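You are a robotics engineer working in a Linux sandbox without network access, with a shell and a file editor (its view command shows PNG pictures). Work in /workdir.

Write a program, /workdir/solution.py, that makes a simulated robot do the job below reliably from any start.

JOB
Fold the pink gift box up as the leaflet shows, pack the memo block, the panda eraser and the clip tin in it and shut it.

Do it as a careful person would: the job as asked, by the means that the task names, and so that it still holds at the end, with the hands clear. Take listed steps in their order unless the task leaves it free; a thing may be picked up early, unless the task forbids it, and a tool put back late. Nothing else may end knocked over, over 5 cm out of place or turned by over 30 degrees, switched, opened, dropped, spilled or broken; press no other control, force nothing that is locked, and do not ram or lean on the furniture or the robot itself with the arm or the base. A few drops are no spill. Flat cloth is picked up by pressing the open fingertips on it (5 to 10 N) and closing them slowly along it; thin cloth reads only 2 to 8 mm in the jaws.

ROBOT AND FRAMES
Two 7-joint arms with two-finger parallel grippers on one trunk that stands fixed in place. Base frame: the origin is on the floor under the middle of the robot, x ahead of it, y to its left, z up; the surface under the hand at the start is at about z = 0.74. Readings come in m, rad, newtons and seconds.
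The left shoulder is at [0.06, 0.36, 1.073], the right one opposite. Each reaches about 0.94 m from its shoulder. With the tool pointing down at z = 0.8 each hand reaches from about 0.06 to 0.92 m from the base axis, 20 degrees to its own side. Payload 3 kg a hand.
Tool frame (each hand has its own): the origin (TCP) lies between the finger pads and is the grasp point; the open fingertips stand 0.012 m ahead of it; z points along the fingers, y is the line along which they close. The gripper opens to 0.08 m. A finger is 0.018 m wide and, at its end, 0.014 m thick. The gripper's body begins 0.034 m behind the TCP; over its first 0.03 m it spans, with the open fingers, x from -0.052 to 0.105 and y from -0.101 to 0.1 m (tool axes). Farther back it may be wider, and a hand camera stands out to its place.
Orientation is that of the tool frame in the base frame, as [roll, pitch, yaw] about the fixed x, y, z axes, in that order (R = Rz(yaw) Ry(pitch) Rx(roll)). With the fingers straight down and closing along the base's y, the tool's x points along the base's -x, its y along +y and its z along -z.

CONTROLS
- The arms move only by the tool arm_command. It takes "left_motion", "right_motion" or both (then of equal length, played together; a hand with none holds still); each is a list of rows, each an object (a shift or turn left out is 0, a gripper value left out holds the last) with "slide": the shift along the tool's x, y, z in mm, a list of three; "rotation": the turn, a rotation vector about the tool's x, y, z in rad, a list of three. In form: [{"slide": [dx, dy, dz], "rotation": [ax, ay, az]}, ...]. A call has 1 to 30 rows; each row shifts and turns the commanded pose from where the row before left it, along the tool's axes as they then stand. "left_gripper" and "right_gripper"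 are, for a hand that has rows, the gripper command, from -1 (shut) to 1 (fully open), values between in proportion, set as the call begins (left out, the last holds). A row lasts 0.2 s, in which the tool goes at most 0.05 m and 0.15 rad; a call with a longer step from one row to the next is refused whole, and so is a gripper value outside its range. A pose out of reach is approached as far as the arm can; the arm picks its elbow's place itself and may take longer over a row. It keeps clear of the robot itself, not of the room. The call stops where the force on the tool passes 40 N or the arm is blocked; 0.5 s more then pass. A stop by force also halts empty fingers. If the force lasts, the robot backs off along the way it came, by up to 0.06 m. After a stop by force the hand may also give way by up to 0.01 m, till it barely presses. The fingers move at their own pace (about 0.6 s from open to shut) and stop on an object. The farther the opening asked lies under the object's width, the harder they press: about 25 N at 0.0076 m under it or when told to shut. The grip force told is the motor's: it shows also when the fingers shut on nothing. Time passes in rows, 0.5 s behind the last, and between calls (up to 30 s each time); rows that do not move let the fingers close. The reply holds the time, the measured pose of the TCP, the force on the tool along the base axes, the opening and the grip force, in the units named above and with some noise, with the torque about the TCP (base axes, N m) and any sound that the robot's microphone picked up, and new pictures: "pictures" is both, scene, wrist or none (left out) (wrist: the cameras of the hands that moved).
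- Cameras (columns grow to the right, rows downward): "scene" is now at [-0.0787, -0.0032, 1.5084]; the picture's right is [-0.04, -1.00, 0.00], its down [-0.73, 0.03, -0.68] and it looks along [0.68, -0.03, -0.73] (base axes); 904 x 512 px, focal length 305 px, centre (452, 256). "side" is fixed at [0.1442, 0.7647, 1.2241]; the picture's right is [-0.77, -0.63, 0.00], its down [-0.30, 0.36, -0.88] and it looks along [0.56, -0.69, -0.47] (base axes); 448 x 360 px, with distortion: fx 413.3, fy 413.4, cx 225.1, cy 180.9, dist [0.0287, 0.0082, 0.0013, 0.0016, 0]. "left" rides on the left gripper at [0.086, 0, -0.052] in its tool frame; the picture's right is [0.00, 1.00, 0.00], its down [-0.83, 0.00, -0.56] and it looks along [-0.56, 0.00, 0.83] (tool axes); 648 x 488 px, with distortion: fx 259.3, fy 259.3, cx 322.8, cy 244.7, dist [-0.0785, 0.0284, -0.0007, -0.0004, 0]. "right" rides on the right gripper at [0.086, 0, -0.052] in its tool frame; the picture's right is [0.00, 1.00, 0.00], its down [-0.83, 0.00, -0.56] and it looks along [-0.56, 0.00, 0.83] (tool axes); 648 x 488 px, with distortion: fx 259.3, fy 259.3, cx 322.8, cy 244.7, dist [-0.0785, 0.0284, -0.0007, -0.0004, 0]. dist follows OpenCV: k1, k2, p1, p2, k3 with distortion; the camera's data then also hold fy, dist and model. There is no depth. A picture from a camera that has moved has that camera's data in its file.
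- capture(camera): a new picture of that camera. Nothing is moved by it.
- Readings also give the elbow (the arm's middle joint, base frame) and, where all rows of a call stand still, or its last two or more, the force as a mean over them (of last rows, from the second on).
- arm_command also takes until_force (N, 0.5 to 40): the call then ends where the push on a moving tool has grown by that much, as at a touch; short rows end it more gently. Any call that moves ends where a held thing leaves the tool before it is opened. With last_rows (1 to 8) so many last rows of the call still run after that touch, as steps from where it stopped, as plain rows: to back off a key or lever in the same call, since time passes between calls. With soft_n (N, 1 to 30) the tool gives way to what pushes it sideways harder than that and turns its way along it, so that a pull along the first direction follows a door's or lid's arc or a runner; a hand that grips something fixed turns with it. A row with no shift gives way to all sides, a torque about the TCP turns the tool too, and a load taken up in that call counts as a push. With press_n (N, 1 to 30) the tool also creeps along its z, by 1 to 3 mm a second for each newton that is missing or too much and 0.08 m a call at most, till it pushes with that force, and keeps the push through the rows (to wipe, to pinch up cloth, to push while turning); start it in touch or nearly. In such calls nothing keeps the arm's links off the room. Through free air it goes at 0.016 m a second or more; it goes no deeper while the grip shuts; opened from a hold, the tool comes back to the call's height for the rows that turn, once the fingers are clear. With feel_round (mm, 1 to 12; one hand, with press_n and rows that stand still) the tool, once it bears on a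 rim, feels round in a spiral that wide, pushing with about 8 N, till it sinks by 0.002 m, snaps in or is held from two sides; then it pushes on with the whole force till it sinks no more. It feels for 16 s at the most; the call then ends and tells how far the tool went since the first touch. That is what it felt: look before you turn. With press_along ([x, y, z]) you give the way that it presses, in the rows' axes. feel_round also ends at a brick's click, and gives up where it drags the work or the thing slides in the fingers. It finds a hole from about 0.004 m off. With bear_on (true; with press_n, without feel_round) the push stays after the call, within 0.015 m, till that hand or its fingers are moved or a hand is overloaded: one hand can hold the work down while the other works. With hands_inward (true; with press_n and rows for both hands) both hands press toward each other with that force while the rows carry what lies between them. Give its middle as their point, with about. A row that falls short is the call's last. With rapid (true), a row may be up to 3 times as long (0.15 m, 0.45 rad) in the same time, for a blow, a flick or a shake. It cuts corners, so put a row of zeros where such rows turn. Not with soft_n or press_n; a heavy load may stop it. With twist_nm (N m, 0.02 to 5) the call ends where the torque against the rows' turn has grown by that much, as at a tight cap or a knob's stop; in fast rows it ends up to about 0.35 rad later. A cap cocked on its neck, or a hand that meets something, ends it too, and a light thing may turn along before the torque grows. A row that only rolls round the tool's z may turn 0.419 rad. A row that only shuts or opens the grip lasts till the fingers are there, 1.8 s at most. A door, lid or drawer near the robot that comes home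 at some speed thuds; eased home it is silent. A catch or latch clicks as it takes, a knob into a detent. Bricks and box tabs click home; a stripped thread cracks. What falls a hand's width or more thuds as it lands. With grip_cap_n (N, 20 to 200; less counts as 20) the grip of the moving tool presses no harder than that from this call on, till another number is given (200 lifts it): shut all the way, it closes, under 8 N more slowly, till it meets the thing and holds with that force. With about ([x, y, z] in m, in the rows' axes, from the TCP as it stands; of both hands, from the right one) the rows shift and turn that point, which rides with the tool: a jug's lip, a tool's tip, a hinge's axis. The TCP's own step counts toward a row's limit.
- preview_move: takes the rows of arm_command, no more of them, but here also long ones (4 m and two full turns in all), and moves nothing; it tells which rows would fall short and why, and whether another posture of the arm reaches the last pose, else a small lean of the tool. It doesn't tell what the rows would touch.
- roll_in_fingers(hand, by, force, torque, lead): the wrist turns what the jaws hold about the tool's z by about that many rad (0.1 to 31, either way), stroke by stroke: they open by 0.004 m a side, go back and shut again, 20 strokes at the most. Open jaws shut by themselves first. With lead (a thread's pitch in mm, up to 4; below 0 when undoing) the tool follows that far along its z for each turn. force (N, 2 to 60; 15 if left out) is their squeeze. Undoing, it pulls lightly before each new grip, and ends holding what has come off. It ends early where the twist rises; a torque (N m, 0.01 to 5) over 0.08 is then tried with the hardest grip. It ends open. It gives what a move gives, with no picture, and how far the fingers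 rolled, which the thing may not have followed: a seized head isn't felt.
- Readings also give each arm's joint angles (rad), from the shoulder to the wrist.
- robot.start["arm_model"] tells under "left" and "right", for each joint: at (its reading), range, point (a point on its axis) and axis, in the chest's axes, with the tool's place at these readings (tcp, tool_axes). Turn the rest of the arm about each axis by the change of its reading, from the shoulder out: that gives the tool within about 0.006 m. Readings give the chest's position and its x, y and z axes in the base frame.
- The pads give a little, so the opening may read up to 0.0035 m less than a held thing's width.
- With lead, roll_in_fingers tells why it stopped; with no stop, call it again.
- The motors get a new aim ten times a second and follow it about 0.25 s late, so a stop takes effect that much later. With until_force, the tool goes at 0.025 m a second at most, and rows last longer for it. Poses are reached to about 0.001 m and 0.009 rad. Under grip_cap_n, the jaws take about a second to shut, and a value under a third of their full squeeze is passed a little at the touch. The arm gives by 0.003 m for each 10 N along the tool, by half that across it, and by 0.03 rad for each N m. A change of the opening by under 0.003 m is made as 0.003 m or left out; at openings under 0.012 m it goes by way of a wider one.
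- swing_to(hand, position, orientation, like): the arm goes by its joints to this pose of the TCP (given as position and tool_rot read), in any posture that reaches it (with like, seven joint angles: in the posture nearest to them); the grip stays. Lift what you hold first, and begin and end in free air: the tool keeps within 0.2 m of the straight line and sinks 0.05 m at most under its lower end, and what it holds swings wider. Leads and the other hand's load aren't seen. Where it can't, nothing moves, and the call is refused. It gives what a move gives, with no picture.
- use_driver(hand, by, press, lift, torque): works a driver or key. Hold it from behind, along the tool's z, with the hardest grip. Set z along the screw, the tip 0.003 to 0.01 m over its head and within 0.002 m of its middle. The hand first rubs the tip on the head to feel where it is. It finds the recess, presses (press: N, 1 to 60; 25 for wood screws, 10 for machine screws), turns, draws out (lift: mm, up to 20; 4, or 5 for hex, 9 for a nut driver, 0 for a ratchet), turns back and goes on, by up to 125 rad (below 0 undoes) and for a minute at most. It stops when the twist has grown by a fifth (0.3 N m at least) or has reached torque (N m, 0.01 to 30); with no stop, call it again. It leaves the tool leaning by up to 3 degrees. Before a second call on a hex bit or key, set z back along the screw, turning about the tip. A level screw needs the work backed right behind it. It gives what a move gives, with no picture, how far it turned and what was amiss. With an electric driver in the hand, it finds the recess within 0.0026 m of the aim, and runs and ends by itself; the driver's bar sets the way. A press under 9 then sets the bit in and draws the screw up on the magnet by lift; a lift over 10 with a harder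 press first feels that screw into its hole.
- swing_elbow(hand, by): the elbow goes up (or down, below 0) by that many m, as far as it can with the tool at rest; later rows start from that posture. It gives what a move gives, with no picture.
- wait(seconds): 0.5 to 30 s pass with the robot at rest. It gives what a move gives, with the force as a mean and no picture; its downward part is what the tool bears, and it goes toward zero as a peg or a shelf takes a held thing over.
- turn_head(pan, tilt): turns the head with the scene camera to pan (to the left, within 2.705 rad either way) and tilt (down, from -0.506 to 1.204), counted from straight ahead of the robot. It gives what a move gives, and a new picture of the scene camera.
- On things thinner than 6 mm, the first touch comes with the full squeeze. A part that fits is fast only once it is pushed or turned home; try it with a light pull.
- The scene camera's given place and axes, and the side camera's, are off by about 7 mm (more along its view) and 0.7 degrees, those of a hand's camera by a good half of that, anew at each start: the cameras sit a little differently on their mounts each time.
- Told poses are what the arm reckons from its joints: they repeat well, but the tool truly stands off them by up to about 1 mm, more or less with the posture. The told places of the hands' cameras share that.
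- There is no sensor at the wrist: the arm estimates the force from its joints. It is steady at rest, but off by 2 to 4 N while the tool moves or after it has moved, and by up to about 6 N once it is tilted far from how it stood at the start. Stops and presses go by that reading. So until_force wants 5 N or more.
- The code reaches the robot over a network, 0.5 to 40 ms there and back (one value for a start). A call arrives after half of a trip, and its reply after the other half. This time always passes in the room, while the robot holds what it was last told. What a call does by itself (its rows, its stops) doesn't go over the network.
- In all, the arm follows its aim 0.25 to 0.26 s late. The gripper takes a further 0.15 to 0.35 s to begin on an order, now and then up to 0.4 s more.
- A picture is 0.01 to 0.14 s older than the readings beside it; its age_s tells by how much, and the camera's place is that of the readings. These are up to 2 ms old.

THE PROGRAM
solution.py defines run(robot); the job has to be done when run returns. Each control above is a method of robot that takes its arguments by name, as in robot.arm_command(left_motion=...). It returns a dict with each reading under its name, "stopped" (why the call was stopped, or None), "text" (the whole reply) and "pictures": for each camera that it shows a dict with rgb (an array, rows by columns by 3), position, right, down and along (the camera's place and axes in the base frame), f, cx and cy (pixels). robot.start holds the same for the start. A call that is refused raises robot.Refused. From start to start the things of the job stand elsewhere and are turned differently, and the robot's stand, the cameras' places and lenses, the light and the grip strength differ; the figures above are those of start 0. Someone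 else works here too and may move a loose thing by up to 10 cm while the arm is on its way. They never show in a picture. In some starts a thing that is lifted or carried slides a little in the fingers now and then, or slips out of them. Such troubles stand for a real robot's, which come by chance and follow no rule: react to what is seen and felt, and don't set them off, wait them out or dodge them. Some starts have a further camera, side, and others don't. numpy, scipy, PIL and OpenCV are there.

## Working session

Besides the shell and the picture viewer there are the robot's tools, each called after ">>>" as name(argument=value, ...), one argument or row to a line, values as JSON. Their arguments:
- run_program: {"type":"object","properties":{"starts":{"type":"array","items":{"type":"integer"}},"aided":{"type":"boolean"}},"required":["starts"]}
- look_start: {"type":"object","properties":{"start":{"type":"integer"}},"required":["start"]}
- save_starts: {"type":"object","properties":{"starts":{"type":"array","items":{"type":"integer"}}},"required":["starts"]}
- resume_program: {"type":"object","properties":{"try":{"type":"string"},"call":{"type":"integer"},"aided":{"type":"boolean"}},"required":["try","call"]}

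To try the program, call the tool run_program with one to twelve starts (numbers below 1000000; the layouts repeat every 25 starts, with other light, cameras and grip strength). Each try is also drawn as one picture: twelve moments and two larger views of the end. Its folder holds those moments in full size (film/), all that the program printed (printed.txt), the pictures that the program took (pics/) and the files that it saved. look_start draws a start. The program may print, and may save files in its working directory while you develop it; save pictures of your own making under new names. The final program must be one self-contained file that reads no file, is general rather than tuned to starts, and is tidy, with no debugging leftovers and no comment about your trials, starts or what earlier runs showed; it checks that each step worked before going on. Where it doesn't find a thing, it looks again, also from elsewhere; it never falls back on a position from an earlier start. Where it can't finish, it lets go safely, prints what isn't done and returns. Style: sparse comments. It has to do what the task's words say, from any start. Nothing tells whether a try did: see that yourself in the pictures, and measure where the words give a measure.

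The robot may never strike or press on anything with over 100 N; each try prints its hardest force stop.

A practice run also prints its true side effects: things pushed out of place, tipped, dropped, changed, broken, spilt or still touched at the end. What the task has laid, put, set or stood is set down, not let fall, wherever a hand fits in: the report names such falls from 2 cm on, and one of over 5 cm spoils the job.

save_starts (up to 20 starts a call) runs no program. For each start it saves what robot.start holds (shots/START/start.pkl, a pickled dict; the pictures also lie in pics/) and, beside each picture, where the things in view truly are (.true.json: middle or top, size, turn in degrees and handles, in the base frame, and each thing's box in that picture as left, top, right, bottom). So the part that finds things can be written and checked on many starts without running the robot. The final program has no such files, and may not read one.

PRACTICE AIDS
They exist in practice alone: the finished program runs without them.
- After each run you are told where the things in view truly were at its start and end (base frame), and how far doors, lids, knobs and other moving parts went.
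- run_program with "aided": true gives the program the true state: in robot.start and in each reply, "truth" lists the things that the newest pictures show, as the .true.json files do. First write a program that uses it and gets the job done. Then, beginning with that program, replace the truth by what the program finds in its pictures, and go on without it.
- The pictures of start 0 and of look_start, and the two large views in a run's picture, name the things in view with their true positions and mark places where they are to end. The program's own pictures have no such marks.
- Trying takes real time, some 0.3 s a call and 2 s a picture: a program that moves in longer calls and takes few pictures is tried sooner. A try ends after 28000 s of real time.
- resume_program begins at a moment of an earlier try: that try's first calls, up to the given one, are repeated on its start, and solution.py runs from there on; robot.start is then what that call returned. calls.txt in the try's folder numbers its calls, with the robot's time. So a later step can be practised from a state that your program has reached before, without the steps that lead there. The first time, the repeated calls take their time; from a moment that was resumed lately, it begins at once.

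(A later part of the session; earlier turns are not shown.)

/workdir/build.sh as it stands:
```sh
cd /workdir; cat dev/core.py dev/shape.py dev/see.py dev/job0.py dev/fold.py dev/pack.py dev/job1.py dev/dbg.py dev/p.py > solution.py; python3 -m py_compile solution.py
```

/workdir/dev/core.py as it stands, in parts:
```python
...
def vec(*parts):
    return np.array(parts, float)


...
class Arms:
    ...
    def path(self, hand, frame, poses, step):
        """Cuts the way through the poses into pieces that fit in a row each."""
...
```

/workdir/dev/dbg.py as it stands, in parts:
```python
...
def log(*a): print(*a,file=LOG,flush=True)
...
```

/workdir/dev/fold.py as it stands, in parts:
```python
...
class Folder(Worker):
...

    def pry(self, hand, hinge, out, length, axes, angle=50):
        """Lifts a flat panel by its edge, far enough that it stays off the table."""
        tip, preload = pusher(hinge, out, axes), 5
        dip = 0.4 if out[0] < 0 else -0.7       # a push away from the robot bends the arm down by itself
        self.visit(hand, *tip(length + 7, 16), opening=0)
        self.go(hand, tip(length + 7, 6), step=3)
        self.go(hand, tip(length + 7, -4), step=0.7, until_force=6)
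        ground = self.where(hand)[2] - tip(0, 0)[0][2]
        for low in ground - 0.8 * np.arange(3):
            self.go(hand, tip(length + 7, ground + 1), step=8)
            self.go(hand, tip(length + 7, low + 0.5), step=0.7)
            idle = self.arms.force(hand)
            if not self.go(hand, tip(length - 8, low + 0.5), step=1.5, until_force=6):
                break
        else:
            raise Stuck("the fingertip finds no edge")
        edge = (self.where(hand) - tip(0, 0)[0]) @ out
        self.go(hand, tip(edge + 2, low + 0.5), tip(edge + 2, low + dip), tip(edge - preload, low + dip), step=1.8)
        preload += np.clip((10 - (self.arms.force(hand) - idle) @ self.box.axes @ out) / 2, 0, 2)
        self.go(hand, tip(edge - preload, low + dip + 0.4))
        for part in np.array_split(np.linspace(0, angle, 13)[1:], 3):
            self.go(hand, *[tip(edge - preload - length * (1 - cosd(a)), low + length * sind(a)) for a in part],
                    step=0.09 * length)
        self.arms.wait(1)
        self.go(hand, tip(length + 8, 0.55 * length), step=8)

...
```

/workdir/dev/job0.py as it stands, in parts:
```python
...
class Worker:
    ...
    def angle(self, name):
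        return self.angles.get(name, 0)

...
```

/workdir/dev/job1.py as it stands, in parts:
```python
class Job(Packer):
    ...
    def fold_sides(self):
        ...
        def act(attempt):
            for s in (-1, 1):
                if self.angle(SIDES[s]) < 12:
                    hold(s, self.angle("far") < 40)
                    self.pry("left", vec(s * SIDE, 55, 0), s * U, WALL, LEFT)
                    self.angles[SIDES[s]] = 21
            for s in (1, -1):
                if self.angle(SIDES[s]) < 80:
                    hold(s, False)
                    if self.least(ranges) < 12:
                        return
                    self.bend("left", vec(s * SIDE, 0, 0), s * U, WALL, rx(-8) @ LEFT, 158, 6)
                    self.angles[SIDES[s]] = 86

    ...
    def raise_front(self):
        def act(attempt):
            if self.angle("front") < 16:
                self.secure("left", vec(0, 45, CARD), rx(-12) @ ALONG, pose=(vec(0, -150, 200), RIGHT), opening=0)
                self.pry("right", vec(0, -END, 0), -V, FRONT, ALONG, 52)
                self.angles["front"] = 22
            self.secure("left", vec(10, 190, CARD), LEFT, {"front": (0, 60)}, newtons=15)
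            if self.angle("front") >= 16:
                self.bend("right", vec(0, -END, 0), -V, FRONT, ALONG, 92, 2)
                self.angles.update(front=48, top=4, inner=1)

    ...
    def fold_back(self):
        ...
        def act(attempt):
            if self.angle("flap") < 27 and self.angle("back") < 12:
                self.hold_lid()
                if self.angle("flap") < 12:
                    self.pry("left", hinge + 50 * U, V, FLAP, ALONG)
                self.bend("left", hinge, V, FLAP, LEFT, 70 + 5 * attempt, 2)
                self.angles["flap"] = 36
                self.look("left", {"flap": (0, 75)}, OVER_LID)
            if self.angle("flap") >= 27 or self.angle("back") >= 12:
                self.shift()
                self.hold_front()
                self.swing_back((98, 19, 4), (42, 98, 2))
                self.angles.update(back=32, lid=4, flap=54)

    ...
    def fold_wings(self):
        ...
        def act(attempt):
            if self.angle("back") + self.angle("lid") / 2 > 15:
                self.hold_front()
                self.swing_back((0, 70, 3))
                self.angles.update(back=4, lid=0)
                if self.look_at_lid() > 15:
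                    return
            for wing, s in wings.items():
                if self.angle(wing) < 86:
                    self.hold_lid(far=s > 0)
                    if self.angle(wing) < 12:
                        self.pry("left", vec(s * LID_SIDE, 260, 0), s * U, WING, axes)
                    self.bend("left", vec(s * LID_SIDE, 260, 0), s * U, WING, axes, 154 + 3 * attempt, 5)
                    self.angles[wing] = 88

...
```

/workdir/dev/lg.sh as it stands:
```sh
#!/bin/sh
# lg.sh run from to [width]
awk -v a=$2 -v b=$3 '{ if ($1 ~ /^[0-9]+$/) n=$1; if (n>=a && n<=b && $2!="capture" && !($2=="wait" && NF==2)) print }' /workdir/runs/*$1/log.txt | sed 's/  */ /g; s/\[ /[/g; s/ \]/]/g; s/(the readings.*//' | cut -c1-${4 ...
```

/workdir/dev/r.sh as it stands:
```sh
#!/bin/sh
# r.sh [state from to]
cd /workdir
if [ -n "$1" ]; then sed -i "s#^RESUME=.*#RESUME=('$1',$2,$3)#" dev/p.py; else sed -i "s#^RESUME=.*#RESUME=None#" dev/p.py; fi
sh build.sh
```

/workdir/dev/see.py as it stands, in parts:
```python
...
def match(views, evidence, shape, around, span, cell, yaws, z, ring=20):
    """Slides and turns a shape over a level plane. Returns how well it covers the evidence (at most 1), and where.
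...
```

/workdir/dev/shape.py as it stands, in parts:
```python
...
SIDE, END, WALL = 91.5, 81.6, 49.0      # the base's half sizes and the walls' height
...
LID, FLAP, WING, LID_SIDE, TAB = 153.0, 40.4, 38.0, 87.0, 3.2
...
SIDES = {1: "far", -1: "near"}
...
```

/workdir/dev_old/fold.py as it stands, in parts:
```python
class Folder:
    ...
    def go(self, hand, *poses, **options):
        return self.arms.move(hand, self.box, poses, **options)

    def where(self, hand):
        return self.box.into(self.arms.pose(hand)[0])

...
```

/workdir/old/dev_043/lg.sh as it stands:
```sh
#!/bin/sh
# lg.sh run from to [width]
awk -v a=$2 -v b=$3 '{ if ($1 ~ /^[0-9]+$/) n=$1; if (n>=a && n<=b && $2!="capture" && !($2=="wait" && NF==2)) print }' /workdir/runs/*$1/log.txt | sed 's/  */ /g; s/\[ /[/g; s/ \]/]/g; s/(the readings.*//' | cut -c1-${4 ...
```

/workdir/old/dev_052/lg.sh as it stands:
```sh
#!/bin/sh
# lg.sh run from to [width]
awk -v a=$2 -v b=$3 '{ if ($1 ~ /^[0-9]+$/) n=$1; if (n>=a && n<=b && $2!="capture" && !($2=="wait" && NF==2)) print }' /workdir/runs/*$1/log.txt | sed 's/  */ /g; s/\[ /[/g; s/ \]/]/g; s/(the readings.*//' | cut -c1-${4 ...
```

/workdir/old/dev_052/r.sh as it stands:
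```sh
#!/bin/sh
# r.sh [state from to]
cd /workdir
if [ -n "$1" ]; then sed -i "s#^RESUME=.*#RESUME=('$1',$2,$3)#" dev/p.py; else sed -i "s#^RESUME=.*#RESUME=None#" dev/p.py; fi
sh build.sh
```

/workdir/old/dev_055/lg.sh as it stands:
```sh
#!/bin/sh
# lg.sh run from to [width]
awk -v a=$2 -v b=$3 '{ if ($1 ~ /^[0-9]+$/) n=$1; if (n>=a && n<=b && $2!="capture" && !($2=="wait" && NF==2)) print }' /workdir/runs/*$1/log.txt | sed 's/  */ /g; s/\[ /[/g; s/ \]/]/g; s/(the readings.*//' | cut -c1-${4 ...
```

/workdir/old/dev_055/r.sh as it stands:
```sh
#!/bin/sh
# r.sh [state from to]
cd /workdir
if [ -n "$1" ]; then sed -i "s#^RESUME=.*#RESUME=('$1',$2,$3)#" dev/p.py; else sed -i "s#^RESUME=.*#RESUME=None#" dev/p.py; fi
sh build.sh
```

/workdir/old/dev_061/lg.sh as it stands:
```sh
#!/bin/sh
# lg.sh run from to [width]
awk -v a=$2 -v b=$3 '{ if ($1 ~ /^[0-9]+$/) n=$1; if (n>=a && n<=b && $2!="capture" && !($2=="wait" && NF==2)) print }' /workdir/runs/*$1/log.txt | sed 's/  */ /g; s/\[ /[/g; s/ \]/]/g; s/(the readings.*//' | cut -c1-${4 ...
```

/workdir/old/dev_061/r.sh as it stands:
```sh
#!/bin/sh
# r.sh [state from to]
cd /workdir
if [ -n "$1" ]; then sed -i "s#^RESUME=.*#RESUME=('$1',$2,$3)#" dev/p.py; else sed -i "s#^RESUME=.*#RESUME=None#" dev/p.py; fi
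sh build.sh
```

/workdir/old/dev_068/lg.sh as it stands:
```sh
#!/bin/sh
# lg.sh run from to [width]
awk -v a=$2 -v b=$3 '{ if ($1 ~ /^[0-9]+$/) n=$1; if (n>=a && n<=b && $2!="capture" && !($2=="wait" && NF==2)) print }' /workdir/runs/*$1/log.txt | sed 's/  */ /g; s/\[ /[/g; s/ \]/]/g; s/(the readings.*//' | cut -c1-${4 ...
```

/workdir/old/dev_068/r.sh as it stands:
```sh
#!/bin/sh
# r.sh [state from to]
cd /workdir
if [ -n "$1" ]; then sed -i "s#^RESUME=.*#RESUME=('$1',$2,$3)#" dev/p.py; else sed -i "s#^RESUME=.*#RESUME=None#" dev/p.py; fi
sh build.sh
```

```bash
cd /workdir; sh dev/lg.sh 069_start117 40 136 150 | grep -v " r \[" | cut -c1-150; echo; sh dev/lg.sh 069_start117 170 205 150 | grep -v " r \["
```

```text
44 l [-1. 70. 200.9] F [-2 -2 -1] w80 |o26 [1 0 1] -0 
FIT v11 left good 148 0.75 at [596.6 175.] 5.2 doubt [0.1 0.2 0.1] err [-0.3 -0.2] -0.1 
47 l [-162.6 54.8 29.] e[-1.6 -0.2 1.3] F [-2 -1 1] w1 |o26 [1 1 1] -0 
48 l [-162.4 55.5 18.6] F [-1 0 1] w1 |o26 [1 1 1] -0 
49 l [-161.9 55.4 12.7] e[-0.9 0.4 5.] F [-1 -1 0] w1 |o25 [1 1 1] -0 TOUCH
50 l [-161.5 55.4 12.7] F [-1 -1 -1] w1 |o25 [1 1 1] -0 
51 l [-161.5 55.4 12.7] F [-1 -1 -1] w1 |o25 [1 1 1] -0 
52 l [-154.2 55.5 12.9] e[-8.2 0.5 -0.3] F [-2 1 0] w1 |o24 [2 1 1] -0 TOUCH
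53 l [-152. 54.7 12.7] e[-2.9 -0.3 -0.4] F [-9 2 3] w0 |o22 [3 1 1] -0 
54 l [-151. 55.2 12.7] e[-3. 0.2 -0.8] F [-9 1 3] w0 |o24 [3 1 1] -0 
55 l [-149.2 55.3 24.1] e[-3.2 0.3 -2.7] F [-10 2 -2] w0 |o24 [3 1 3] -1 1 fw=1 ls=11 rfe=1 bw=-1 
56 l [-143.7 56. 36.9] e[-3.8 1. -2.7] F [-10 2 -1] w0 |o23 [5 1 4] -1 2 fw=3 ls=23 rfe=2 lfe=1 
57 l [-130.6 54.8 49.7] F [-4 0 -1] w1 |o23 [5 1 1] -1 fw=1 ls=9 rfe=1 bw=0 
59 l [-162. 54.5 38.9] F [-1 -2 -1] w1 |o22 [5 1 1] -1 
62 l [-0.4 70.3 199.7] F [-2 0 0] w80 |o3 [4 1 2] -1 
FIT v12 left good 175 0.88 at [601. 175.4] 3.7 doubt [0.2 0.2 0.1] err [-0.5 -0.4] -0.1 
65 l [-0. 29.8 73.4] F [-3 0 -1] w80 |o2 [0 1 2] 0 
66 l [0.6 29.5 23.2] F [0 -2 1] w80 |o3 [0 1 2] 0 
67 l [0.8 29.9 15.1] e[0.8 -0.1 6.4] F [-1 -2 0] w80 |o2 [0 1 1] 0 TOUCH
68 l [-71.3 38.5 15.3] e[1.9 -1.3 0.2] F [1 0 10] w80 |o2 [-55 7 1] -3 fw=0 
69 l [-13.7 32. 35.2] e[-0.4 0.1 20.1] F [-3 1 -1] w80 |o2 [6 0 1] -0 
70 l [-0.6 69.4 200.2] F [-2 -1 2] w80 |o3 [6 0 1] -0 
FIT v13 left good 189 0.94 at [545.1 178.9] 0.9 doubt [0.2 0.2 0.1] err [-0.4 -0.2] -0.2 
73 l [-0.7 69. 200.4] F [0 1 -1] w80 |o3 [0 0 1] 0 
79 l [-1.2 69.3 200.6] F [-1 0 1] w80 |o25 [1 1 1] 0 
FIT v14 left good 157 0.79 at [545.7 179.3] 1.0 doubt [0.2 0.2 0.1] err [-0.3 -0.3] 0.1 
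82 l [161.2 54.7 29.7] e[0.2 -0.3 2.] F [-3 0 0] w1 |o24 [0 1 1] 0 
83 l [161. 54.8 19.9] e[-0. -0.2 2.2] F [-4 -1 0] w1 |o25 [0 1 1] 0 
84 l [161.2 54.8 12.2] e[0.2 -0.2 4.5] F [-1 0 1] w1 |o24 [0 1 1] 0 TOUCH
85 l [160.7 55.5 12.6] F [0 1 0] w1 |o24 [0 1 1] 0 
86 l [161.1 55.3 12.3] F [-1 1 0] w1 |o24 [0 1 1] 0 
87 l [154.7 55.3 13.4] e[8.7 0.3 0.7] F [1 2 1] w0 |o24 [0 1 1] 0 rs=1 TOUCH
88 l [153. 55.9 12.] e[3.3 0.9 0.5] F [7 3 1] w0 |o24 [-1 2 1] 1 
89 l [152.2 56.2 12.2] e[3.9 1.2 0.3] F [8 3 1] w0 |o24 [-1 2 1] 1 
90 l [148.8 56.9 24.7] e[2.6 1.9 -1.6] F [8 4 -2] w0 |o25 [-2 2 2] 1 1 fw=1 rs=14 bw=-1 
91 l [142.7 56.8 38.6] e[2.5 1.8 -0.5] F [7 3 1] w0 |o24 [-2 2 2] 1 rs=34 bw=-0 
92 l [132.6 57. 50.2] e[1.9 2. 0.5] F [6 2 2] w0 |o24 [-2 2 1] 1 rs=52 
94 l [161.9 55.2 38.4] F [-1 -1 -2] w1 |o25 [-2 2 1] 1 rs=25 
95 l [-0.1 69.3 199.3] F [-1 -1 1] w80 |o24 [-2 2 1] 1 
102 l [-0.1 69.4 199.3] F [-1 -1 1] w80 |o25 [-1 2 2] 1 
FIT v15 left good 183 0.95 at [544.9 180.9] 2.1 doubt [0.3 0.2 0.1] err [0.3 0.2] 0.2 far=17(24.7) near=12(8.7)
105 l [-0.4 70. 199.8] F [-2 0 -1] w80 |o25 [0 0 2] -0 
FIT v16 left good 169 0.88 at [545.2 181.4] 2.2 doubt [0.3 0.3 0.1] err [0.7 0.7] 0.3 far=17(24.7) near=13(8.7)
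108 l [-0.8 69.4 199.8] F [-2 0 -1] w80 |o25 [0 0 2] -0 
FIT v17 left good 172 0.89 at [545.3 181.4] 2.2 doubt [0.3 0.3 0.1] err [0.7 0.7] 0.3 far=17(24.7) near=13(8.7)
111 l [160. -6.4 17.7] F [-2 1 0] w0/32N |o24 [0 0 2] -0 
112 l [109.6 -6.3 52.7] F [2 0 -3] w0/32N |o24 [-2 0 6] -0 1 iw=1 rs=83 wt=1 fw=-1 bw=-1 
113 l [71.6 -5.9 37.7] e[6.1 1.1 7.] F [7 0 11] w0/32N |o25 [-3 1 1] 1 iw=0 rs=140 wt=-0 fw=-0 rfe=-4 rbe=-4 bw=0 
114 wait rs=146 rfe=-22 rbe=-22
115 l [127.4 -6.6 51.8] F [0 0 1] w0/32N |o26 [-3 1 1] 1 rs=85 rfe=-7 rbe=-7 
118 l [92.1 0.5 70.4] F [-3 -1 1] w36 |o2 [-3 0 2] 1 
119 l [92.1 0.5 34.5] F [1 -1 0] w36 |o2 [-3 0 2] 1 
120 l [92.1 0.5 34.6] F [1 -1 0] w3/25N |o2 [1 1 2] -0 rs=90 
121 l [92.1 0.7 34.5] F [-2 -2 1] w3/25N |o1 [0 1 2] 0 
122 l [92. 0.6 34.5] F [-2 -2 0] w36 |o1 [0 1 2] 0 rs=85 
123 l [0.5 70. 199.9] F [-1 1 0] w80 |o2 [0 1 2] 0 
FIT v18 left good 184 0.91 at [591.5 180.7] 0.3 doubt [0.3 0.2 0.1] err [0.1 0.] 0.0 
126 l [0.1 70.3 199.7] F [-1 1 1] w80 |o2 [-1 0 2] -0 
132 l [-0.3 69.8 200.3] F [-1 0 0] w80 |o25 [0 1 2] -0 
FIT v19 left good 178 0.88 at [592.3 181.2] 0.3 doubt [0.3 0.2 0.1] err [-0. -0.3] -0.1 far=85(84.8) near=8(8.7)
135 l [-0.5 70.4 200.6] F [-1 0 0] w80 |o25 [0 1 2] -0 

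171 l [-149.5 53.9 149.8] F [-3 0 -1] w0 |o3 [4 1 2] -1 
173 l [1.1 69.5 199.] F [-2 1 2] w80 |o3 [4 1 2] -1 
FIT v24 left good 185 0.93 at [598.3 182.4] -0.5 doubt [0.3 0.2 0.1] err [0.2 -0.3] 0.0 far=85(84.7) near=7(7.9)
176 l [0.8 69.6 199.1] F [-2 1 0] w80 |o3 [0 1 2] -0 
182 l [0.4 69.5 199.6] F [0 0 -2] w80 |o25 [1 1 2] 1 
FIT v25 left good 176 0.88 at [598.7 182.5] -0.4 doubt [0.3 0.2 0.1] err [0. -0.7] 0.0 far=85(84.7) near=8(7.9)
185 l [-161.5 54.4 28.] F [-1 0 1] w0/32N |o26 [0 0 2] 0 
186 l [-161.7 54.6 18.5] F [-2 -1 2] w0/31N |o24 [0 0 2] 0 
187 l [-161.8 54.8 12.4] e[-0.8 -0.2 4.7] F [-2 1 -1] w0/31N |o25 [0 0 2] 0 TOUCH
188 l [-160.4 54.9 12.9] F [-2 -1 0] w0/32N |o24 [0 0 2] 0 
189 l [-160.5 54.9 12.9] F [-2 0 0] w0/32N |o24 [0 0 2] 0 
190 l [-153.2 54.6 12.5] e[-7.2 -0.4 -0.4] F [-3 1 2] w0/32N |o24 [0 1 2] -1 TOUCH
191 l [-150.1 56.2 12.2] e[-1.9 1.2 -0.6] F [-7 4 2] w0/32N |o24 [2 1 1] -1 ls=6 
192 l [-148.4 56.5 12.8] e[-2.2 1.5 -0.4] F [-8 4 1] w0/32N |o24 [3 2 1] -1 
193 l [-146.2 56.6 25.] e[-2.1 1.6 -1.5] F [-8 3 -2] w0/32N |o23 [4 2 4] -1 1 wt=0 ls=18 bw=-1 
194 l [-141.3 56.3 38.2] e[-3.2 1.3 -1.1] F [-9 2 -2] w0/32N |o24 [6 1 9] -2 3 iw=2 wt=1 ls=26 
195 l [-130.8 56.4 48.9] e[-2.1 1.4 -1.] F [-8 3 1] w0/32N |o24 [7 1 7] -2 3 iw=1 fw=2 ls=44 
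197 l [-161.8 55.7 38.7] F [0 -1 1] w0/31N |o23 [7 2 2] -2 wt=-0 fw=-0 ls=20 bw=-0 
198 l [-0.3 70.9 200.] F [-2 -1 0] w80 |o24 [7 2 2] -2 
FIT v26 left good 174 0.87 at [606.4 183.3] -2.1 doubt [0.3 0.2 0.1] err [0.1 -0.3] -0.1 far=84(84.7) near=17(20.0)
201 l [-160.2 -6.4 19.3] F [-1 -2 0] w0/32N |o24 [0 1 2] 0 
202 l [-110.7 -6.4 53.2] e[-1.9 0.6 -0.7] F [-5 -1 -1] w0/32N |o23 [1 1 3] 0 ls=84 
203 l [-68.4 -5.9 36.7] e[-3. 1.1 6.] F [-14 3 15] w0/32N |o23 [5 0 1] -1 ls=141 lfe=-6 lbe=-6 
204 wait ls=148 lfe=-26 lbe=-27
205 l [-127.7 -6.7 54.] F [-2 0 0] w0/32N |o25 [5 0 2] -1 ls=86 lfe=-10 lbe=-10 
```

```bash
cd /workdir; sh dev/lg.sh 069_start111 40 134 150 | grep -v " r \[" | cut -c1-150; echo; sh dev/lg.sh 069_start111 170 225 150 | grep -v " r \["
```

```text
45 l [0.6 69.1 200.4] F [0 1 0] w80 |o24 [0 2 1] 0 
FIT v11 left good 147 0.77 at [545.9 171.6] -9.3 doubt [0.1 0.2 0.1] err [0. -1.5] 0.0 
48 l [-160.1 53. 28.] e[0.9 -2. 0.3] F [0 0 1] w0/21N |o25 [0 1 1] 0 
49 l [-159.8 53.2 17.2] e[1.2 -1.8 -0.5] F [1 0 1] w0/21N |o24 [0 1 1] 0 
50 l [-159.3 53.1 12.6] e[1.7 -1.9 4.9] F [1 1 0] w0/20N |o24 [0 1 1] 0 TOUCH
51 l [-162.1 55.3 12.8] F [0 0 0] w0/21N |o25 [0 1 1] 0 
52 l [-161.8 54.8 13.] F [0 0 -1] w0/21N |o24 [0 1 1] 0 
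53 l [-156.9 55.5 12.7] e[-10.9 0.5 -0.4] F [0 1 0] w0/20N |o24 [0 1 1] 0 TOUCH
54 l [-152.9 54.8 12.6] F [-5 0 1] w0/20N |o24 [1 2 1] 0 
55 l [-152.4 55. 12.5] e[-2.6 0. -0.9] F [-8 2 1] w0/21N |o23 [1 2 1] 0 
56 l [-150.5 55.4 24.6] e[-2.7 0.4 -2.1] F [-6 2 -3] w0/20N |o23 [2 2 3] -1 1 fw=1 ls=11 rfe=1 bw=-1 
57 l [-145.1 55.5 37.4] e[-3.3 0.5 -2.1] F [-8 5 -4] w0/20N |o23 [4 2 5] -1 2 fw=3 ls=22 rfe=2 lfe=1 
58 l [-132.2 54.5 50.] F [0 1 -1] w0/20N |o23 [4 2 1] -1 fw=1 ls=6 rfe=1 bw=0 
60 l [-161.2 54.9 38.7] F [1 0 0] w0/21N |o23 [4 2 1] -1 
63 l [1.5 68.8 198.7] e[1.5 -1.2 -1.3] F [-2 0 1] w80 |o1 [3 2 1] -1 
FIT v12 left good 167 0.86 at [548.8 171.6] -9.9 doubt [0.2 0.2 0.1] err [-0.1 -1.4] 0.0 
66 l [0.2 28.9 71.7] F [0 1 1] w80 |o1 [0 1 1] -0 
67 l [0.5 29.7 21.7] F [1 0 2] w80 |o2 [0 1 1] -0 
68 l [0.4 29.7 15.1] e[0.4 -0.3 6.4] F [1 1 2] w80 |o1 [1 2 1] -0 TOUCH
69 l [-80.2 24.1 15.1] F [4 3 9] w79 |o1 [-53 -4 1] 4 fw=-0 
70 l [-9.2 30.9 36.3] e[-0.2 -0.4 21.2] F [0 1 0] w80 |o2 [16 -1 1] -3 
71 l [0.2 70.6 199.1] F [0 0 0] w80 |o2 [16 -1 1] -3 
FIT v13 left good 164 0.84 at [495.3 175.5] -6.3 doubt [0.2 0.2 0.1] err [-0.4 -1.5] 0.1 
74 l [-0.2 29.3 72.5] F [1 0 1] w80 |o1 [1 2 1] 0 
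75 l [-0.2 30.2 21.4] F [0 0 2] w80 |o1 [1 2 1] 0 
76 l [0.4 30.1 14.9] e[0.4 0.1 6.2] F [0 -1 0] w80 |o1 [1 2 1] 0 TOUCH
77 l [-18.6 32.9 14.9] F [5 1 10] w80 |o1 [-13 2 1] 2 
78 l [-2.1 31.2 35.6] e[-0.6 0.5 20.7] F [1 0 -1] w80 |o1 [3 -1 2] -2 
79 l [0.1 69.5 200.3] F [0 0 0] w80 |o1 [3 -1 2] -2 
FIT v14 left good 165 0.84 at [482. 177.4] -3.9 doubt [0.2 0.2 0.1] err [-0.2 -1.2] 0.0 
82 l [-0.1 69.7 200.1] F [0 -1 0] w80 |o1 [0 2 2] -0 
88 l [-0.5 69.6 200.5] F [0 1 2] w80 |o26 [1 2 1] -0 
FIT v15 left good 142 0.73 at [482.7 178.] -3.8 doubt [0.2 0.2 0.1] err [-0. -1.4] 0.2 
91 l [161. 54.4 28.9] F [0 0 0] w0/19N |o25 [0 2 1] -0 
92 l [160.5 54.2 18.9] F [0 1 2] w0/18N |o25 [0 2 1] -0 
93 l [160.5 54.3 12.2] e[-0.5 -0.7 4.5] F [2 1 1] w0/18N |o25 [0 2 1] -0 TOUCH
94 l [161.3 55.2 12.8] F [0 0 -1] w0/19N |o24 [0 2 1] -0 
95 l [160.7 54.7 12.5] F [0 1 0] w0/19N |o25 [0 2 1] -0 
96 l [153.6 55.3 12.4] e[7.6 0.3 -0.3] F [0 1 0] w0/19N |o25 [0 2 1] -0 rs=1 TOUCH
97 l [151.9 55.9 12.9] e[3.4 0.9 1.4] F [10 2 0] w0/18N |o25 [-1 2 1] 1 
98 l [151.8 55.9 12.9] e[3.3 0.9 1.] F [10 2 0] w0/19N |o25 [-1 2 1] 1 
99 l [149.1 55.9 25.6] e[2.7 0.9 -0.7] F [8 2 -5] w0/19N |o25 [-1 2 3] 1 1 fw=1 rs=15 bw=-1 
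100 l [142.5 55.9 39.5] e[2.1 0.9 0.4] F [8 2 -2] w0/19N |o25 [-1 2 2] 1 rs=35 bw=-0 
101 l [132.7 56. 50.3] e[1.7 1. 0.6] F [6 3 -2] w0/19N |o25 [-1 2 2] 1 rs=53 
103 l [161.7 55.5 38.4] F [0 0 1] w0/19N |o25 [-1 2 1] 1 rs=25 
104 l [1.1 69.6 201.1] F [1 0 0] w80 |o24 [-1 2 1] 1 
111 l [0.9 70.6 201.2] F [0 0 0] w80 |o26 [-1 3 1] 1 
FIT v16 left good 153 0.81 at [483.1 179.3] -3.0 doubt [0.3 0.3 0.1] err [0.7 -1.2] 0.3 far=18(24.9) near=10(6.3)
114 l [0.5 70.4 201.5] F [0 0 0] w80 |o26 [-1 2 2] 0 
FIT v17 left good 151 0.80 at [483.1 179.5] -3.0 doubt [0.3 0.3 0.1] err [0.8 -1.] 0.3 far=18(24.9) near=10(6.3)
119 l [0.9 70.2 201.3] F [1 0 0] w80 |o2 [-1 0 2] -0 
FIT v18 left good 162 0.86 at [482.6 179.4] -3.0 doubt [0.3 0.3 0.1] err [0.2 -1.] 0.3 
122 l [-0.4 30.3 73.8] F [0 1 1] w80 |o0 [-1 1 2] 0 
123 l [0.4 30.3 23.7] F [1 0 1] w80 |o1 [-1 1 2] 0 
124 l [0.2 30.5 15.4] e[0.2 0.5 6.7] F [0 1 1] w80 |o1 [-1 1 1] 0 TOUCH
125 l [73.2 35.2 15.] F [-6 0 10] w80 |o1 [51 3 1] 3 
126 l [12.8 31.4 36.7] e[-0.7 0.7 21.3] F [-1 0 -1] w80 |o1 [-11 0 1] 1 
127 l [-0.5 69.8 200.4] F [1 0 0] w80 |o1 [-11 0 1] 1 
FIT v19 left good 146 0.77 at [533.9 178.6] -0.4 doubt [0.2 0.3 0.1] err [0.2 -1.4] 0.1 
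130 l [-0.1 69.5 200.5] F [1 1 1] w80 |o1 [0 1 1] 0 

170 l [-0.2 70.3 199.5] F [-1 1 1] w80 |o2 [0 1 1] -0 
FIT v23 left good 155 0.82 at [539. 180.] -0.8 doubt [0.3 0.3 0.1] err [0.9 -1.4] 0.1 far=19(24.9) near=9(7.7)
173 l [-0.9 70.2 199.6] F [-1 1 1] w80 |o2 [-1 1 1] -0 
179 l [-0.4 70.1 200.4] F [-1 0 0] w80 |o25 [0 2 1] -0 
FIT v24 left good 127 0.66 at [539.3 180.7] -0.8 doubt [0.4 0.4 0.1] err [0.4 -1.3] 0.0 
182 l [-162.5 55. 28.1] e[-1.5 -0. 0.4] F [-1 1 1] w0/21N |o25 [0 1 1] -0 
183 l [-162. 54.6 18.5] F [0 -1 2] w0/20N |o25 [0 1 1] -0 
184 l [-162.2 54.7 12.3] e[-1.2 -0.3 4.6] F [2 1 1] w0/21N |o25 [0 1 1] -0 TOUCH
185 l [-160.7 55.5 12.6] F [1 2 -1] w0/20N |o25 [0 1 1] -0 
186 l [-160.8 55.4 12.9] F [1 2 0] w0/20N |o24 [0 1 1] -0 
187 l [-153.3 56. 12.5] e[-7.3 1. -0.3] F [-2 0 0] w0/21N |o24 [1 1 1] -0 TOUCH
188 l [-150.6 54.7 12.2] e[-2.3 -0.3 -0.5] F [-8 2 0] w0/21N |o23 [1 1 1] -0 ls=7 
189 l [-149.9 55.3 12.7] e[-2.3 0.3 -0.4] F [-8 2 0] w0/20N |o22 [2 1 1] -0 
190 l [-147.4 55.3 24.9] e[-1.9 0.3 -1.5] F [-5 3 -4] w0/20N |o24 [2 1 2] -0 ls=22 
191 l [-141.3 55. 37.9] e[-1.8 0. -1.3] F [-4 1 -5] w0/20N |o24 [2 1 2] -0 1 fw=1 ls=38 bw=-1 
192 l [-131.1 54.7 48.3] e[-1. -0.3 -1.5] F [-3 0 -4] w0/20N |o25 [3 1 2] -0 1 ls=54 
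194 l [-161.4 53.9 39.3] F [1 0 0] w0/20N |o24 [3 2 1] -0 ls=26 bw=-0 
197 l [0.8 69.8 199.8] F [-1 1 0] w80 |o2 [2 1 2] -1 
FIT v25 left good 131 0.75 at [541.4 180.7] -1.5 doubt [0.2 0.4 0.1] err [0. -1.7] 0.2 
200 l [1.1 29.9 72.2] F [0 0 2] w80 |o1 [0 1 2] -1 
201 l [1.1 29.6 22.5] F [0 0 3] w80 |o1 [0 1 2] -1 
202 l [0.9 30. 15.1] e[0.9 0. 6.4] F [0 1 1] w80 |o1 [1 1 1] -1 TOUCH
203 l [-64.3 27.3 15.1] e[2.2 -0.2 0.] F [5 2 8] w80 |o1 [-45 -2 1] -1 fw=0 
204 l [-10.3 30. 35.8] e[0.3 0.1 20.7] F [0 0 -1] w80 |o1 [10 1 1] -2 
205 l [0.6 69.5 200.1] F [0 0 0] w80 |o2 [10 1 1] -2 
FIT v26 left good 155 0.86 at [495.7 179.5] -1.9 doubt [0.2 0.3 0.1] err [0.1 -1.] 0.2 
208 l [0.3 69.7 199.9] F [-1 0 -1] w80 |o3 [0 1 1] -0 
214 l [-0.1 69.5 200.2] F [0 1 1] w80 |o24 [0 1 2] -0 
FIT v27 left good 145 0.80 at [496.2 179.8] -1.7 doubt [0.2 0.4 0.1] err [-0.2 -0.9] 0.2 far=22(24.8) near=23(25.7)
217 l [159.3 -7.1 18.8] F [0 1 1] w0/20N |o25 [0 1 2] -0 
218 l [108.1 -7.9 54.] F [5 -1 -2] w0/21N |o24 [-1 1 7] -0 2 iw=2 rs=86 wt=1 fw=-1 bw=-1 
219 l [70.1 -6.5 38.6] e[4.6 0.4 7.9] F [11 2 13] w0/21N |o24 [-2 2 1] 1 iw=0 rs=140 wt=-0 fw=-0 rfe=-4 rbe=-5 bw=0 
220 wait rs=146 rfe=-23 rbe=-24
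221 l [126.1 -7.3 53.3] F [-2 2 1] w0/20N |o24 [-2 2 1] 1 rs=85 rfe=-8 rbe=-8 
224 l [91.2 -0.3 71.7] F [0 1 0] w36 |o1 [-3 1 2] 1 
225 l [91.2 -0.3 35.5] F [0 1 1] w36 |o1 [-3 1 2] 1 
```

```bash
cd /workdir; python - <<'E'
import glob,re,os
for d in sorted(glob.glob('runs/0[56]*_start*')):
    f=d+'/log.txt'
    if not os.path.exists(f): continue
    t=open(f).read()
    m=re.search(r'STAGE fold_sides.*?DONE fold_sides',t,re.S)
    if not m: continue
    L=m.group(0).split('\n')
    out=[]
    for i,l in enumerate(L):
        g=re.match(r'(\d+) l \[\s*(-?[\d.]+)\s+(-?[\d.]+)\s+(-?[\d.]+)\s*\]',l)
        if g and abs(float(g[3])-55)<4 and 47<float(g[4])<52 and 125<abs(float(g[2]))<137:
            a=re.search(r' (ls|rs)=(\d+)',l)
            F=[re.search(r'F \[\s*(-?\d+)',x) for x in L[i-3:i+1]]
            out.append(('N' if float(g[2])<0 else 'F')+(a[2] if a else '?')+'('+','.join(str(abs(int(x[1]))) for x in F if x)+')')
    e=re.search(r'edge (\S+) goal',t)
    print(d[5:],e and e[1],'hard',m.group(0).count('HARD'),' '.join(out))
E
```

```text
053_start12 508.0 hard 0 F53(10,9,8,6)
053_start2 456.0 hard 0 F52(10,12,8,8)
053_start20 406.0 hard 1 F52(12,10,8,7) N55(7,4,5,3)
053_start21 508.0 hard 0 F52(8,9,9,7)
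053_start23 554.0 hard 0 F52(11,10,9,8)
053_start3 458.0 hard 0 F51(9,7,8,7)
053_start4 406.0 hard 0 F51(9,10,7,5) N47(8,9,10,7)
053_start7 356.0 hard 1 F60(9,5,3,3) N47(10,7,8,8)
055_start0 456.0 hard 0 F54(10,9,7,5)
055_start10 504.0 hard 0 F52(9,9,8,7)
055_start12 508.0 hard 0 F52(11,9,9,7)
055_start19 408.0 hard 0 F51(11,11,8,7) N48(10,8,6,7)
055_start20 406.0 hard 0 F53(11,10,9,8) N47(7,5,6,6)
055_start3 458.0 hard 0 F51(11,8,10,8)
055_start4 406.0 hard 1 F15(10,10,9,2) N44(11,7,11,7)
055_start7 358.0 hard 0 N49(10,8,9,10) F58(7,4,4,1)
057_start51 506.0 hard 0 F52(9,10,8,6)
057_start53 456.0 hard 0 F49(7,7,8,5)
057_start54 408.0 hard 0 F50(10,9,7,5) N10(8,8,9,0) N55(8,5,5,4)
057_start55 454.0 hard 0 F53(11,9,11,6)
057_start56 458.0 hard 0 F53(11,10,8,7)
057_start58 458.0 hard 0 F52(9,9,8,8)
059_start59 508.0 hard 0 
059_start61 356.0 hard 0 N45(7,8,7,4)
059_start64 502.0 hard 0 
060_start63 458.0 hard 0 F52(9,8,7,6)
060_start65 406.0 hard 3 N6(7,4,7,1) F52(9,9,7,5) N53(8,5,6,4)
060_start67 406.0 hard 1 N?(4,2,0,2) F52(10,8,6,6) N47(10,10,8,9)
060_start72 406.0 hard 0 N48(9,7,8,8) F52(9,8,8,5)
063_start75 456.0 hard 0 F11(10,8,8,2) F59(11,6,6,5)
063_start77 458.0 hard 0 F50(8,10,9,6)
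063_start82 358.0 hard 2 N6(5,4,7,1) F53(10,9,7,5) N54(6,6,6,4)
068_start79 406.0 hard 0 N49(10,8,8,9) F51(8,9,8,7)
068_start85 506.0 hard 0 F52(10,9,6,5)
068_start87 508.0 hard 0 F51(9,8,9,6)
068_start90 406.0 hard 0 N48(11,9,9,11)
068_start94 408.0 hard 0 N48(8,6,6,7) F52(12,10,9,9)
068_start95 406.0 hard 0 N48(8,5,6,7) F52(11,9,8,7)
069_start101 506.0 hard 0 F51(8,9,9,5)
069_start103 456.0 hard 0 F51(8,7,6,5)
069_start105 456.0 hard 0 F52(9,8,7,6)
069_start111 356.0 hard 2 N6(8,6,8,0) F53(10,8,8,6) N54(8,5,4,3)
069_start117 406.0 hard 2 N9(9,10,10,4) F52(8,8,7,6) N44(8,8,9,8)
069_start122 406.0 hard 0 N45(12,7,6,7) F52(10,5,8,4)
```

```bash
cd /workdir; for r in 060_start65 063_start82 060_start67 055_start4 053_start7 053_start20; do echo == $r; awk '/STAGE fold_sides/,/DONE fold_sides/' runs/$r/log.txt | sed 's/  */ /g; s/\[ /[/g; s/ \]/]/g; s/(the readings.*//' | grep -B3 -A1 "^HARD" | cut -c1-170; done
```

```text
== 060_start65
113 l [0.1 30.2 72.9] F [0 1 -1] w80 |o2 [0 0 2] -1 
114 l [-0.4 30.5 22.4] F [-1 0 -1] w80 |o2 [0 0 2] -1 
115 l [-0.1 30.8 15.3] e[-0.1 0.8 6.6] F [-1 1 -1] w80 |o2 [0 0 1] -1 TOUCH
HARD at call 116
116 l [8. 29.6 15.] e[-46.4 -0.5 -0.3] F [-1 0 -1] w80 |o2 [5 -1 1] -1 stopped in row 6 (left hand): the force on the tool passed its limit at 40 N 
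--
125 l [-0.1 29.5 72.3] F [-1 1 0] w80 |o2 [0 0 1] -1 
126 l [0.3 29.6 22.7] F [-1 0 -1] w80 |o3 [0 0 1] -1 
127 l [0.8 29.3 15.2] e[0.8 -0.7 6.5] F [-1 1 0] w80 |o3 [0 0 1] -1 TOUCH
HARD at call 128
128 l [18.6 29.7 15.3] e[-30.6 -0. 0.1] F [-1 1 0] w80 |o2 [11 0 1] 0 stopped in row 7 (left hand): the force on the tool passed its limit at 40 N 
--
158 l [-160.7 55.1 13.2] F [-1 1 0] w0/18N |o25 [1 1 1] -0 
159 l [-151.4 55.7 12.9] e[-5.4 0.7 0.1] F [0 0 0] w0/18N |o23 [2 1 1] -0 TOUCH
160 l [-149.6 54.7 12.2] e[-3.2 -0.3 -0.5] F [-8 2 1] w0/19N |o22 [3 1 1] -0 ls=5 
HARD at call 161
161 l [-148.2 55.2 12.4] e[-3.1 0.2 -0.7] F [0 0 0] w0/18N |o5 [5 1 1] -1 stopped in row 1 (right hand): the force on the tool passed its limit at 40 N 
== 063_start82
113 l [-1. 27.7 73.] e[-1. -2.3 0.3] F [-2 -1 -1] w80 |o2 [-1 1 2] -0 
114 l [-1.2 28.7 22.2] F [0 1 0] w80 |o2 [-1 1 2] -0 
115 l [-0.9 28.8 16.2] e[-0.9 -1.2 7.5] F [-2 1 0] w80 |o2 [-1 1 1] -0 TOUCH
HARD at call 116
116 l [34.1 28.5 15.8] e[-30.4 -1.9 -0.4] F [-2 1 1] w80 |o2 [24 -1 1] 1 lfe=1 stopped in row 10 (left hand): the force on the tool passed its limit at 40 N 
--
125 l [-0.2 30.2 72.7] F [-1 2 -1] w80 |o1 [-1 0 1] 0 
126 l [0.3 30. 22.3] F [1 0 0] w80 |o1 [-1 0 1] 0 
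127 l [0.5 30. 15.9] e[0.5 0. 7.2] F [0 2 0] w80 |o0 [-1 0 1] 0 TOUCH
HARD at call 128
128 l [6.1 29.6 15.6] e[-33.1 -3.1 -0.3] F [-3 0 -1] w80 |o1 [3 0 1] 0 stopped in row 6 (left hand): the force on the tool passed its limit at 40 N 
== 060_start67
FIT v11 left good 146 0.75 at [597.9 178.8] 4.6 doubt [0.1 0.2 0.1] err [-0.5 -1.4] -0.1 
47 l [-161.3 55.3 29.1] F [-2 -1 1] w0/18N |o25 [0 1 1] 0 
48 l [-161.2 55.3 19.6] e[-0.2 0.3 1.9] F [-1 2 0] w0/18N |o25 [0 1 1] 0 
HARD at call 49
49 l [-160. 55.3 12.6] e[1. 0.3 4.9] F [-1 -2 1] w0 |o2 [1 1 1] 0 stopped in row 11 (left hand): the force on the tool passed its limit at 40 N 
== 055_start4
76 wait 
77 capture left 
FIT v15 left good 145 0.76 at [586. 194.7] -12.4 doubt [0.1 0.2 0.1] err [-0.3 -1.4] -0.2 
HARD at call 78
78 l [162. 55.4 49.9] e[1. 0.4 22.2] F [0 3 0] w9 |o2 [0 1 1] 0 stopped in row 10 (left hand): the force on the tool passed its limit at 40 N 
== 053_start7
63 l [-161.1 54.7 12.3] e[-0.1 -0.3 4.6] F [-2 -1 3] w0/29N |o25 [0 2 1] 0 TOUCH
64 l [-160.6 55.7 12.9] F [-1 0 3] w0/30N |o25 [0 2 1] 0 
65 l [-160.9 55.6 13.2] F [-1 0 4] w0/29N |o25 [0 2 1] 0 
HARD at call 66
66 l [-151.6 56.6 12.9] e[-5.6 1.6 0.1] F [0 0 3] w0/29N |o5 [3 1 1] -1 stopped in row 10 (right hand): the force on the tool passed its limit at 40 N 
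== 053_start20
57 l [-153. 55.7 12.6] e[-2. 0.7 -0.3] F [-5 4 2] w0/27N |o22 [1 2 1] 0 
58 l [-151. 55.7 24.6] e[-2. 0.7 -1.6] F [-4 4 -2] w0/28N |o24 [2 2 3] 0 1 ls=11 bw=-1 
59 l [-146.2 56.1 36.6] e[-3.2 1.1 -2.4] F [-7 4 -3] w0/28N |o24 [4 2 6] -1 3 fw=3 ls=19 rfe=2 lfe=2 
HARD at call 60
60 l [-142.2 55.5 41.4] e[-8.7 0.5 -8.2] F [1 2 1] w0/28N |o6 [4 2 2] -1 fw=1 ls=7 bw=0 stopped in row 3 (right hand): the force on the tool passed its limit at 40 N 
```

```bash
cd /workdir; python - <<'E'
p='dev/fold.py'; s=open(p).read()
old='''    def pry(self, hand, hinge, out, length, axes, angle=50):
        """Lifts a flat panel by its edge, far enough that it stays off the table."""
'''
new='''    def pry(self, hand, name, hinge, out, length, axes, angle=50):
        """Lifts a flat panel by its edge, far enough that it stays off the table."""
'''
assert old in s; s=s.replace(old,new)
old='''        self.go(hand, tip(length + 7, -4), step=0.7, until_force=6)
        ground = self.where(hand)[2] - tip(0, 0)[0][2]
'''
new='''        ground = 2.4
        if self.angle(name) < 5.5:
            self.go(hand, tip(length + 7, -4), step=0.7, until_force=6)
            ground = self.where(hand)[2] - tip(0, 0)[0][2]
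'''
assert old in s; s=s.replace(old,new)
open(p,'w').write(s)
p='dev/job1.py'; s=open(p).read()
for a,b in [('self.pry("left", vec(s * SIDE, 55, 0)','self.pry("left", SIDES[s], vec(s * SIDE, 55, 0)'),
 ('self.pry("right", vec(0, -END, 0)','self.pry("right", "front", vec(0, -END, 0)'),
 ('self.pry("left", hinge + 50 * U','self.pry("left", "flap", hinge + 50 * U'),
 ('self.pry("left", vec(s * LID_SIDE','self.pry("left", wing, vec(s * LID_SIDE')]:
    assert a in s; s=s.replace(a,b)
open(p,'w').write(s)
E
grep -n "pry(" dev/job1.py dev/fold.py; ls runs/069_start111/state* runs/069_start117/state*; cat dev/p.py dev/p_main.py; grep -h "^FIT" runs/06[89]*/log.txt | grep -oE "(wing|flap|front|near|far)=-?[0-9]+\((-?0\.[0-9]|None)\)" | sort | uniq -c | sort -k2 | awk '{printf "%s×%s ", $2,$1}'
```

```text
dev/job1.py:33:                    self.pry("left", SIDES[s], vec(s * SIDE, 55, 0), s * U, WALL, LEFT)
dev/job1.py:76:                self.pry("right", "front", vec(0, -END, 0), -V, FRONT, ALONG, 52)
dev/job1.py:145:                    self.pry("left", "flap", hinge + 50 * U, V, FLAP, ALONG)
dev/job1.py:173:                        self.pry("left", wing, vec(s * LID_SIDE, 260, 0), s * U, WING, axes)
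dev/fold.py:56:    def pry(self, hand, name, hinge, out, length, axes, angle=50):
runs/069_start111/state038.pkl
runs/069_start111/state248.pkl
runs/069_start111/state265.pkl
runs/069_start111/state287.pkl
runs/069_start111/state326.pkl
runs/069_start111/state352.pkl
runs/069_start111/state419.pkl
runs/069_start111/state536.pkl
runs/069_start111/state610.pkl
runs/069_start111/state654.pkl
runs/069_start117/state037.pkl
runs/069_start117/state208.pkl
runs/069_start117/state240.pkl
runs/069_start117/state262.pkl
runs/069_start117/state301.pkl
runs/069_start117/state327.pkl
runs/069_start117/state394.pkl
runs/069_start117/state486.pkl
runs/069_start117/state559.pkl
runs/069_start117/state611.pkl

STAGES=[('prepare',),('fold_sides',),('fold_ears',1),('fold_ears',-1),('raise_front',),('roll_front',),('fold_back',),('fold_wings',),('pack_all',),('shut',)]
RESUME=None
def run(robot):
    j=DJob(robot); todo=STAGES
    if RESUME: j.restore('/workdir/runs/'+RESUME[0]); todo=STAGES[RESUME[1]:RESUME[2]]
    try:
        for s in todo: j.do(*s)
        say('all done t=%.0f'%j.spy.time)
    except (Failed,Stuck) as e: say('FAILED in',j.stage,e,'call',j.spy.n)

STAGES=[('prepare',),('fold_sides',),('fold_ears',1),('fold_ears',-1),('raise_front',),('roll_front',),('fold_lid',),('fold_back',),*[('pack',n) for n in ITEMS],('shut',)]
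RESUME=('043_start7/state280.pkl',5,8)
def run(robot):
    j=DJob(robot); todo=STAGES
    if RESUME: j.restore('/workdir/runs/'+RESUME[0]); todo=STAGES[RESUME[1]:RESUME[2]]
    try:
        for s in todo: j.do(*s)
        say('all done t=%.0f'%j.spy.time)
    except (Failed,Stuck) as e: say('FAILED in',j.stage,e,'call',j.spy.n)
flap=36(None)×1 flap=37(None)×1 flap=47(None)×3 flap=48(None)×4 flap=49(None)×1 front=21(None)×5 front=22(None)×2 front=23(None)×3 front=24(None)×2 wing=-0(0.9)×1 wing=1(0.3)×1 
```

```bash
cd /workdir; sh dev/r.sh 069_start117/state037.pkl 1 2
```

```text
(no output)
```

>>> resume_program(
  try="069_start117",
  call=37,
  aided=true,
)

```text
start 117: the program ran to its end; ended at 249 s after 99 calls; force stops 0; side effects: gift inner is still touched; picture: runs/070_start117/film.png
truly, at the start (base frame, m): pink gift box middle [0.603, 0.114, 0.741], turned 11.0 degrees; memo block middle [0.664, -0.27, 0.753], turned 41.0 degrees; pink gift box inside top [0.602, 0.115, 0.743], turned 11.0 degrees; panda eraser middle [0.614, -0.207, 0.752], turned 32.0 degrees; clip tin middle [0.718, -0.339, 0.753], turned 38.0 degrees; blue present tray middle [0.669, -0.276, 0.746], turned -52.0 degrees; pink gift box left side middle [0.489, 0.092, 0.741], turned to 0.0 degrees (shut 90.0, open 0.0); pink gift box left back ear middle [0.469, 0.196, 0.741], turned to 0.0 degrees (shut 90.0, open 0.0); pink gift box back wall middle [0.583, 0.218, 0.741], turned to -0.0 degrees (shut 90.0, open 0.0); pink gift box left front ear middle [0.508, -0.013, 0.741], turned to -0.0 degrees (shut 90.0, open 0.0); pink gift box front wall middle [0.622, 0.009, 0.741], turned to -0.0 degrees (shut 90.0, open 0.0); pink gift box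 inner wall middle [0.632, -0.045, 0.741], turned to 0.0 degrees (shut 90.0, open 0.0); pink gift box wall top middle [0.627, -0.018, 0.741], turned to -0.0 degrees (shut 90.0, open 0.0); pink gift box left lid wing middle [0.46, 0.301, 0.741], turned to 0.0 degrees (shut 90.0, open 0.0); pink gift box right side middle [0.717, 0.135, 0.741], turned to 0.0 degrees (shut 90.0, open 0.0); pink gift box lid middle [0.565, 0.317, 0.741], turned to 0.0 degrees (shut 90.0, open 0.0)
truly, at the end (base frame, m): pink gift box middle [0.598, 0.181, 0.742], turned -1.0 degrees; memo block middle [0.664, -0.27, 0.753], turned 41.0 degrees; pink gift box inside top [0.598, 0.183, 0.743], turned -1.0 degrees; panda eraser middle [0.614, -0.207, 0.752], turned 32.0 degrees; clip tin middle [0.718, -0.339, 0.753], turned 38.0 degrees; pink gift box inner wall middle [0.595, 0.02, 0.741], turned to 0.2 degrees (shut 90.0, open 0.0); pink gift box wall top middle [0.596, 0.047, 0.741], turned to -0.2 degrees (shut 90.0, open 0.0); pink gift box front wall middle [0.596, 0.075, 0.741], turned to -0.0 degrees (shut 90.0, open 0.0); pink gift box right front ear middle [0.693, 0.072, 0.766], turned to -6.5 degrees (shut 90.0, open 0.0); pink gift box left front ear middle [0.498, 0.076, 0.766], turned to -9.6 degrees (shut 90.0, open 0.0); pink gift box right side middle [0.692, 0.179, 0.766], turned to 84.6 degrees (shut 90.0, open 0.0); pink gift box left side middle [0.505, 0.183, 0.766], turned to 85.8 degrees (shut 90.0, open 0.0); pink gift box left back ear middle [0.502, 0.289, 0.766], turned to -9.8 degrees (shut 90.0, open 0.0); pink gift box back wall middle [0.6, 0.288, 0.742], turned to 0.0 degrees (shut 90.0, open 0.0); pink gift box right back ear middle [0.697, 0.285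, 0.766], turned to -6.8 degrees (shut 90.0, open 0.0); pink gift box lid middle [0.602, 0.389, 0.742], turned to -0.0 degrees (shut 90.0, open 0.0)
truly, parts that move: pink gift box left side turns from 90 (shut) to 0 (open) degrees: 0 at the start, 0 to 147.4 on the way, 85.8 at the end; pink gift box left back ear turns from 90 (shut) to 0 (open) degrees: 0 at the start, -26.7 to 0.1 on the way, -9.8 at the end; pink gift box back wall turns from 90 (shut) to 0 (open) degrees: -0 at the start, -1.3 to -0 on the way, 0 at the end; pink gift box left front ear turns from 90 (shut) to 0 (open) degrees: -0 at the start, -26.3 to 1.4 on the way, -9.6 at the end; pink gift box front wall turns from 90 (shut) to 0 (open) degrees: -0 at the start, -0 to 2.1 on the way, -0 at the end; pink gift box inner wall turns from 90 (shut) to 0 (open) degrees: 0 at the start, 0 to 0.4 on the way, 0.2 at the end; pink gift box wall top turns from 90 (shut) to 0 (open) degrees: -0 at the start, -0.3 to 0.2 on the way, -0.2 at the end; pink gift box left lid wing turns from 90 (shut) to 0 (open) degrees: 0 at the start, 0 to 0.1 on the way, 0.1 at the end
all done t=249
```

```bash
cd /workdir; sh dev/r.sh 069_start111/state038.pkl 1 2
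```

```text
(no output)
```

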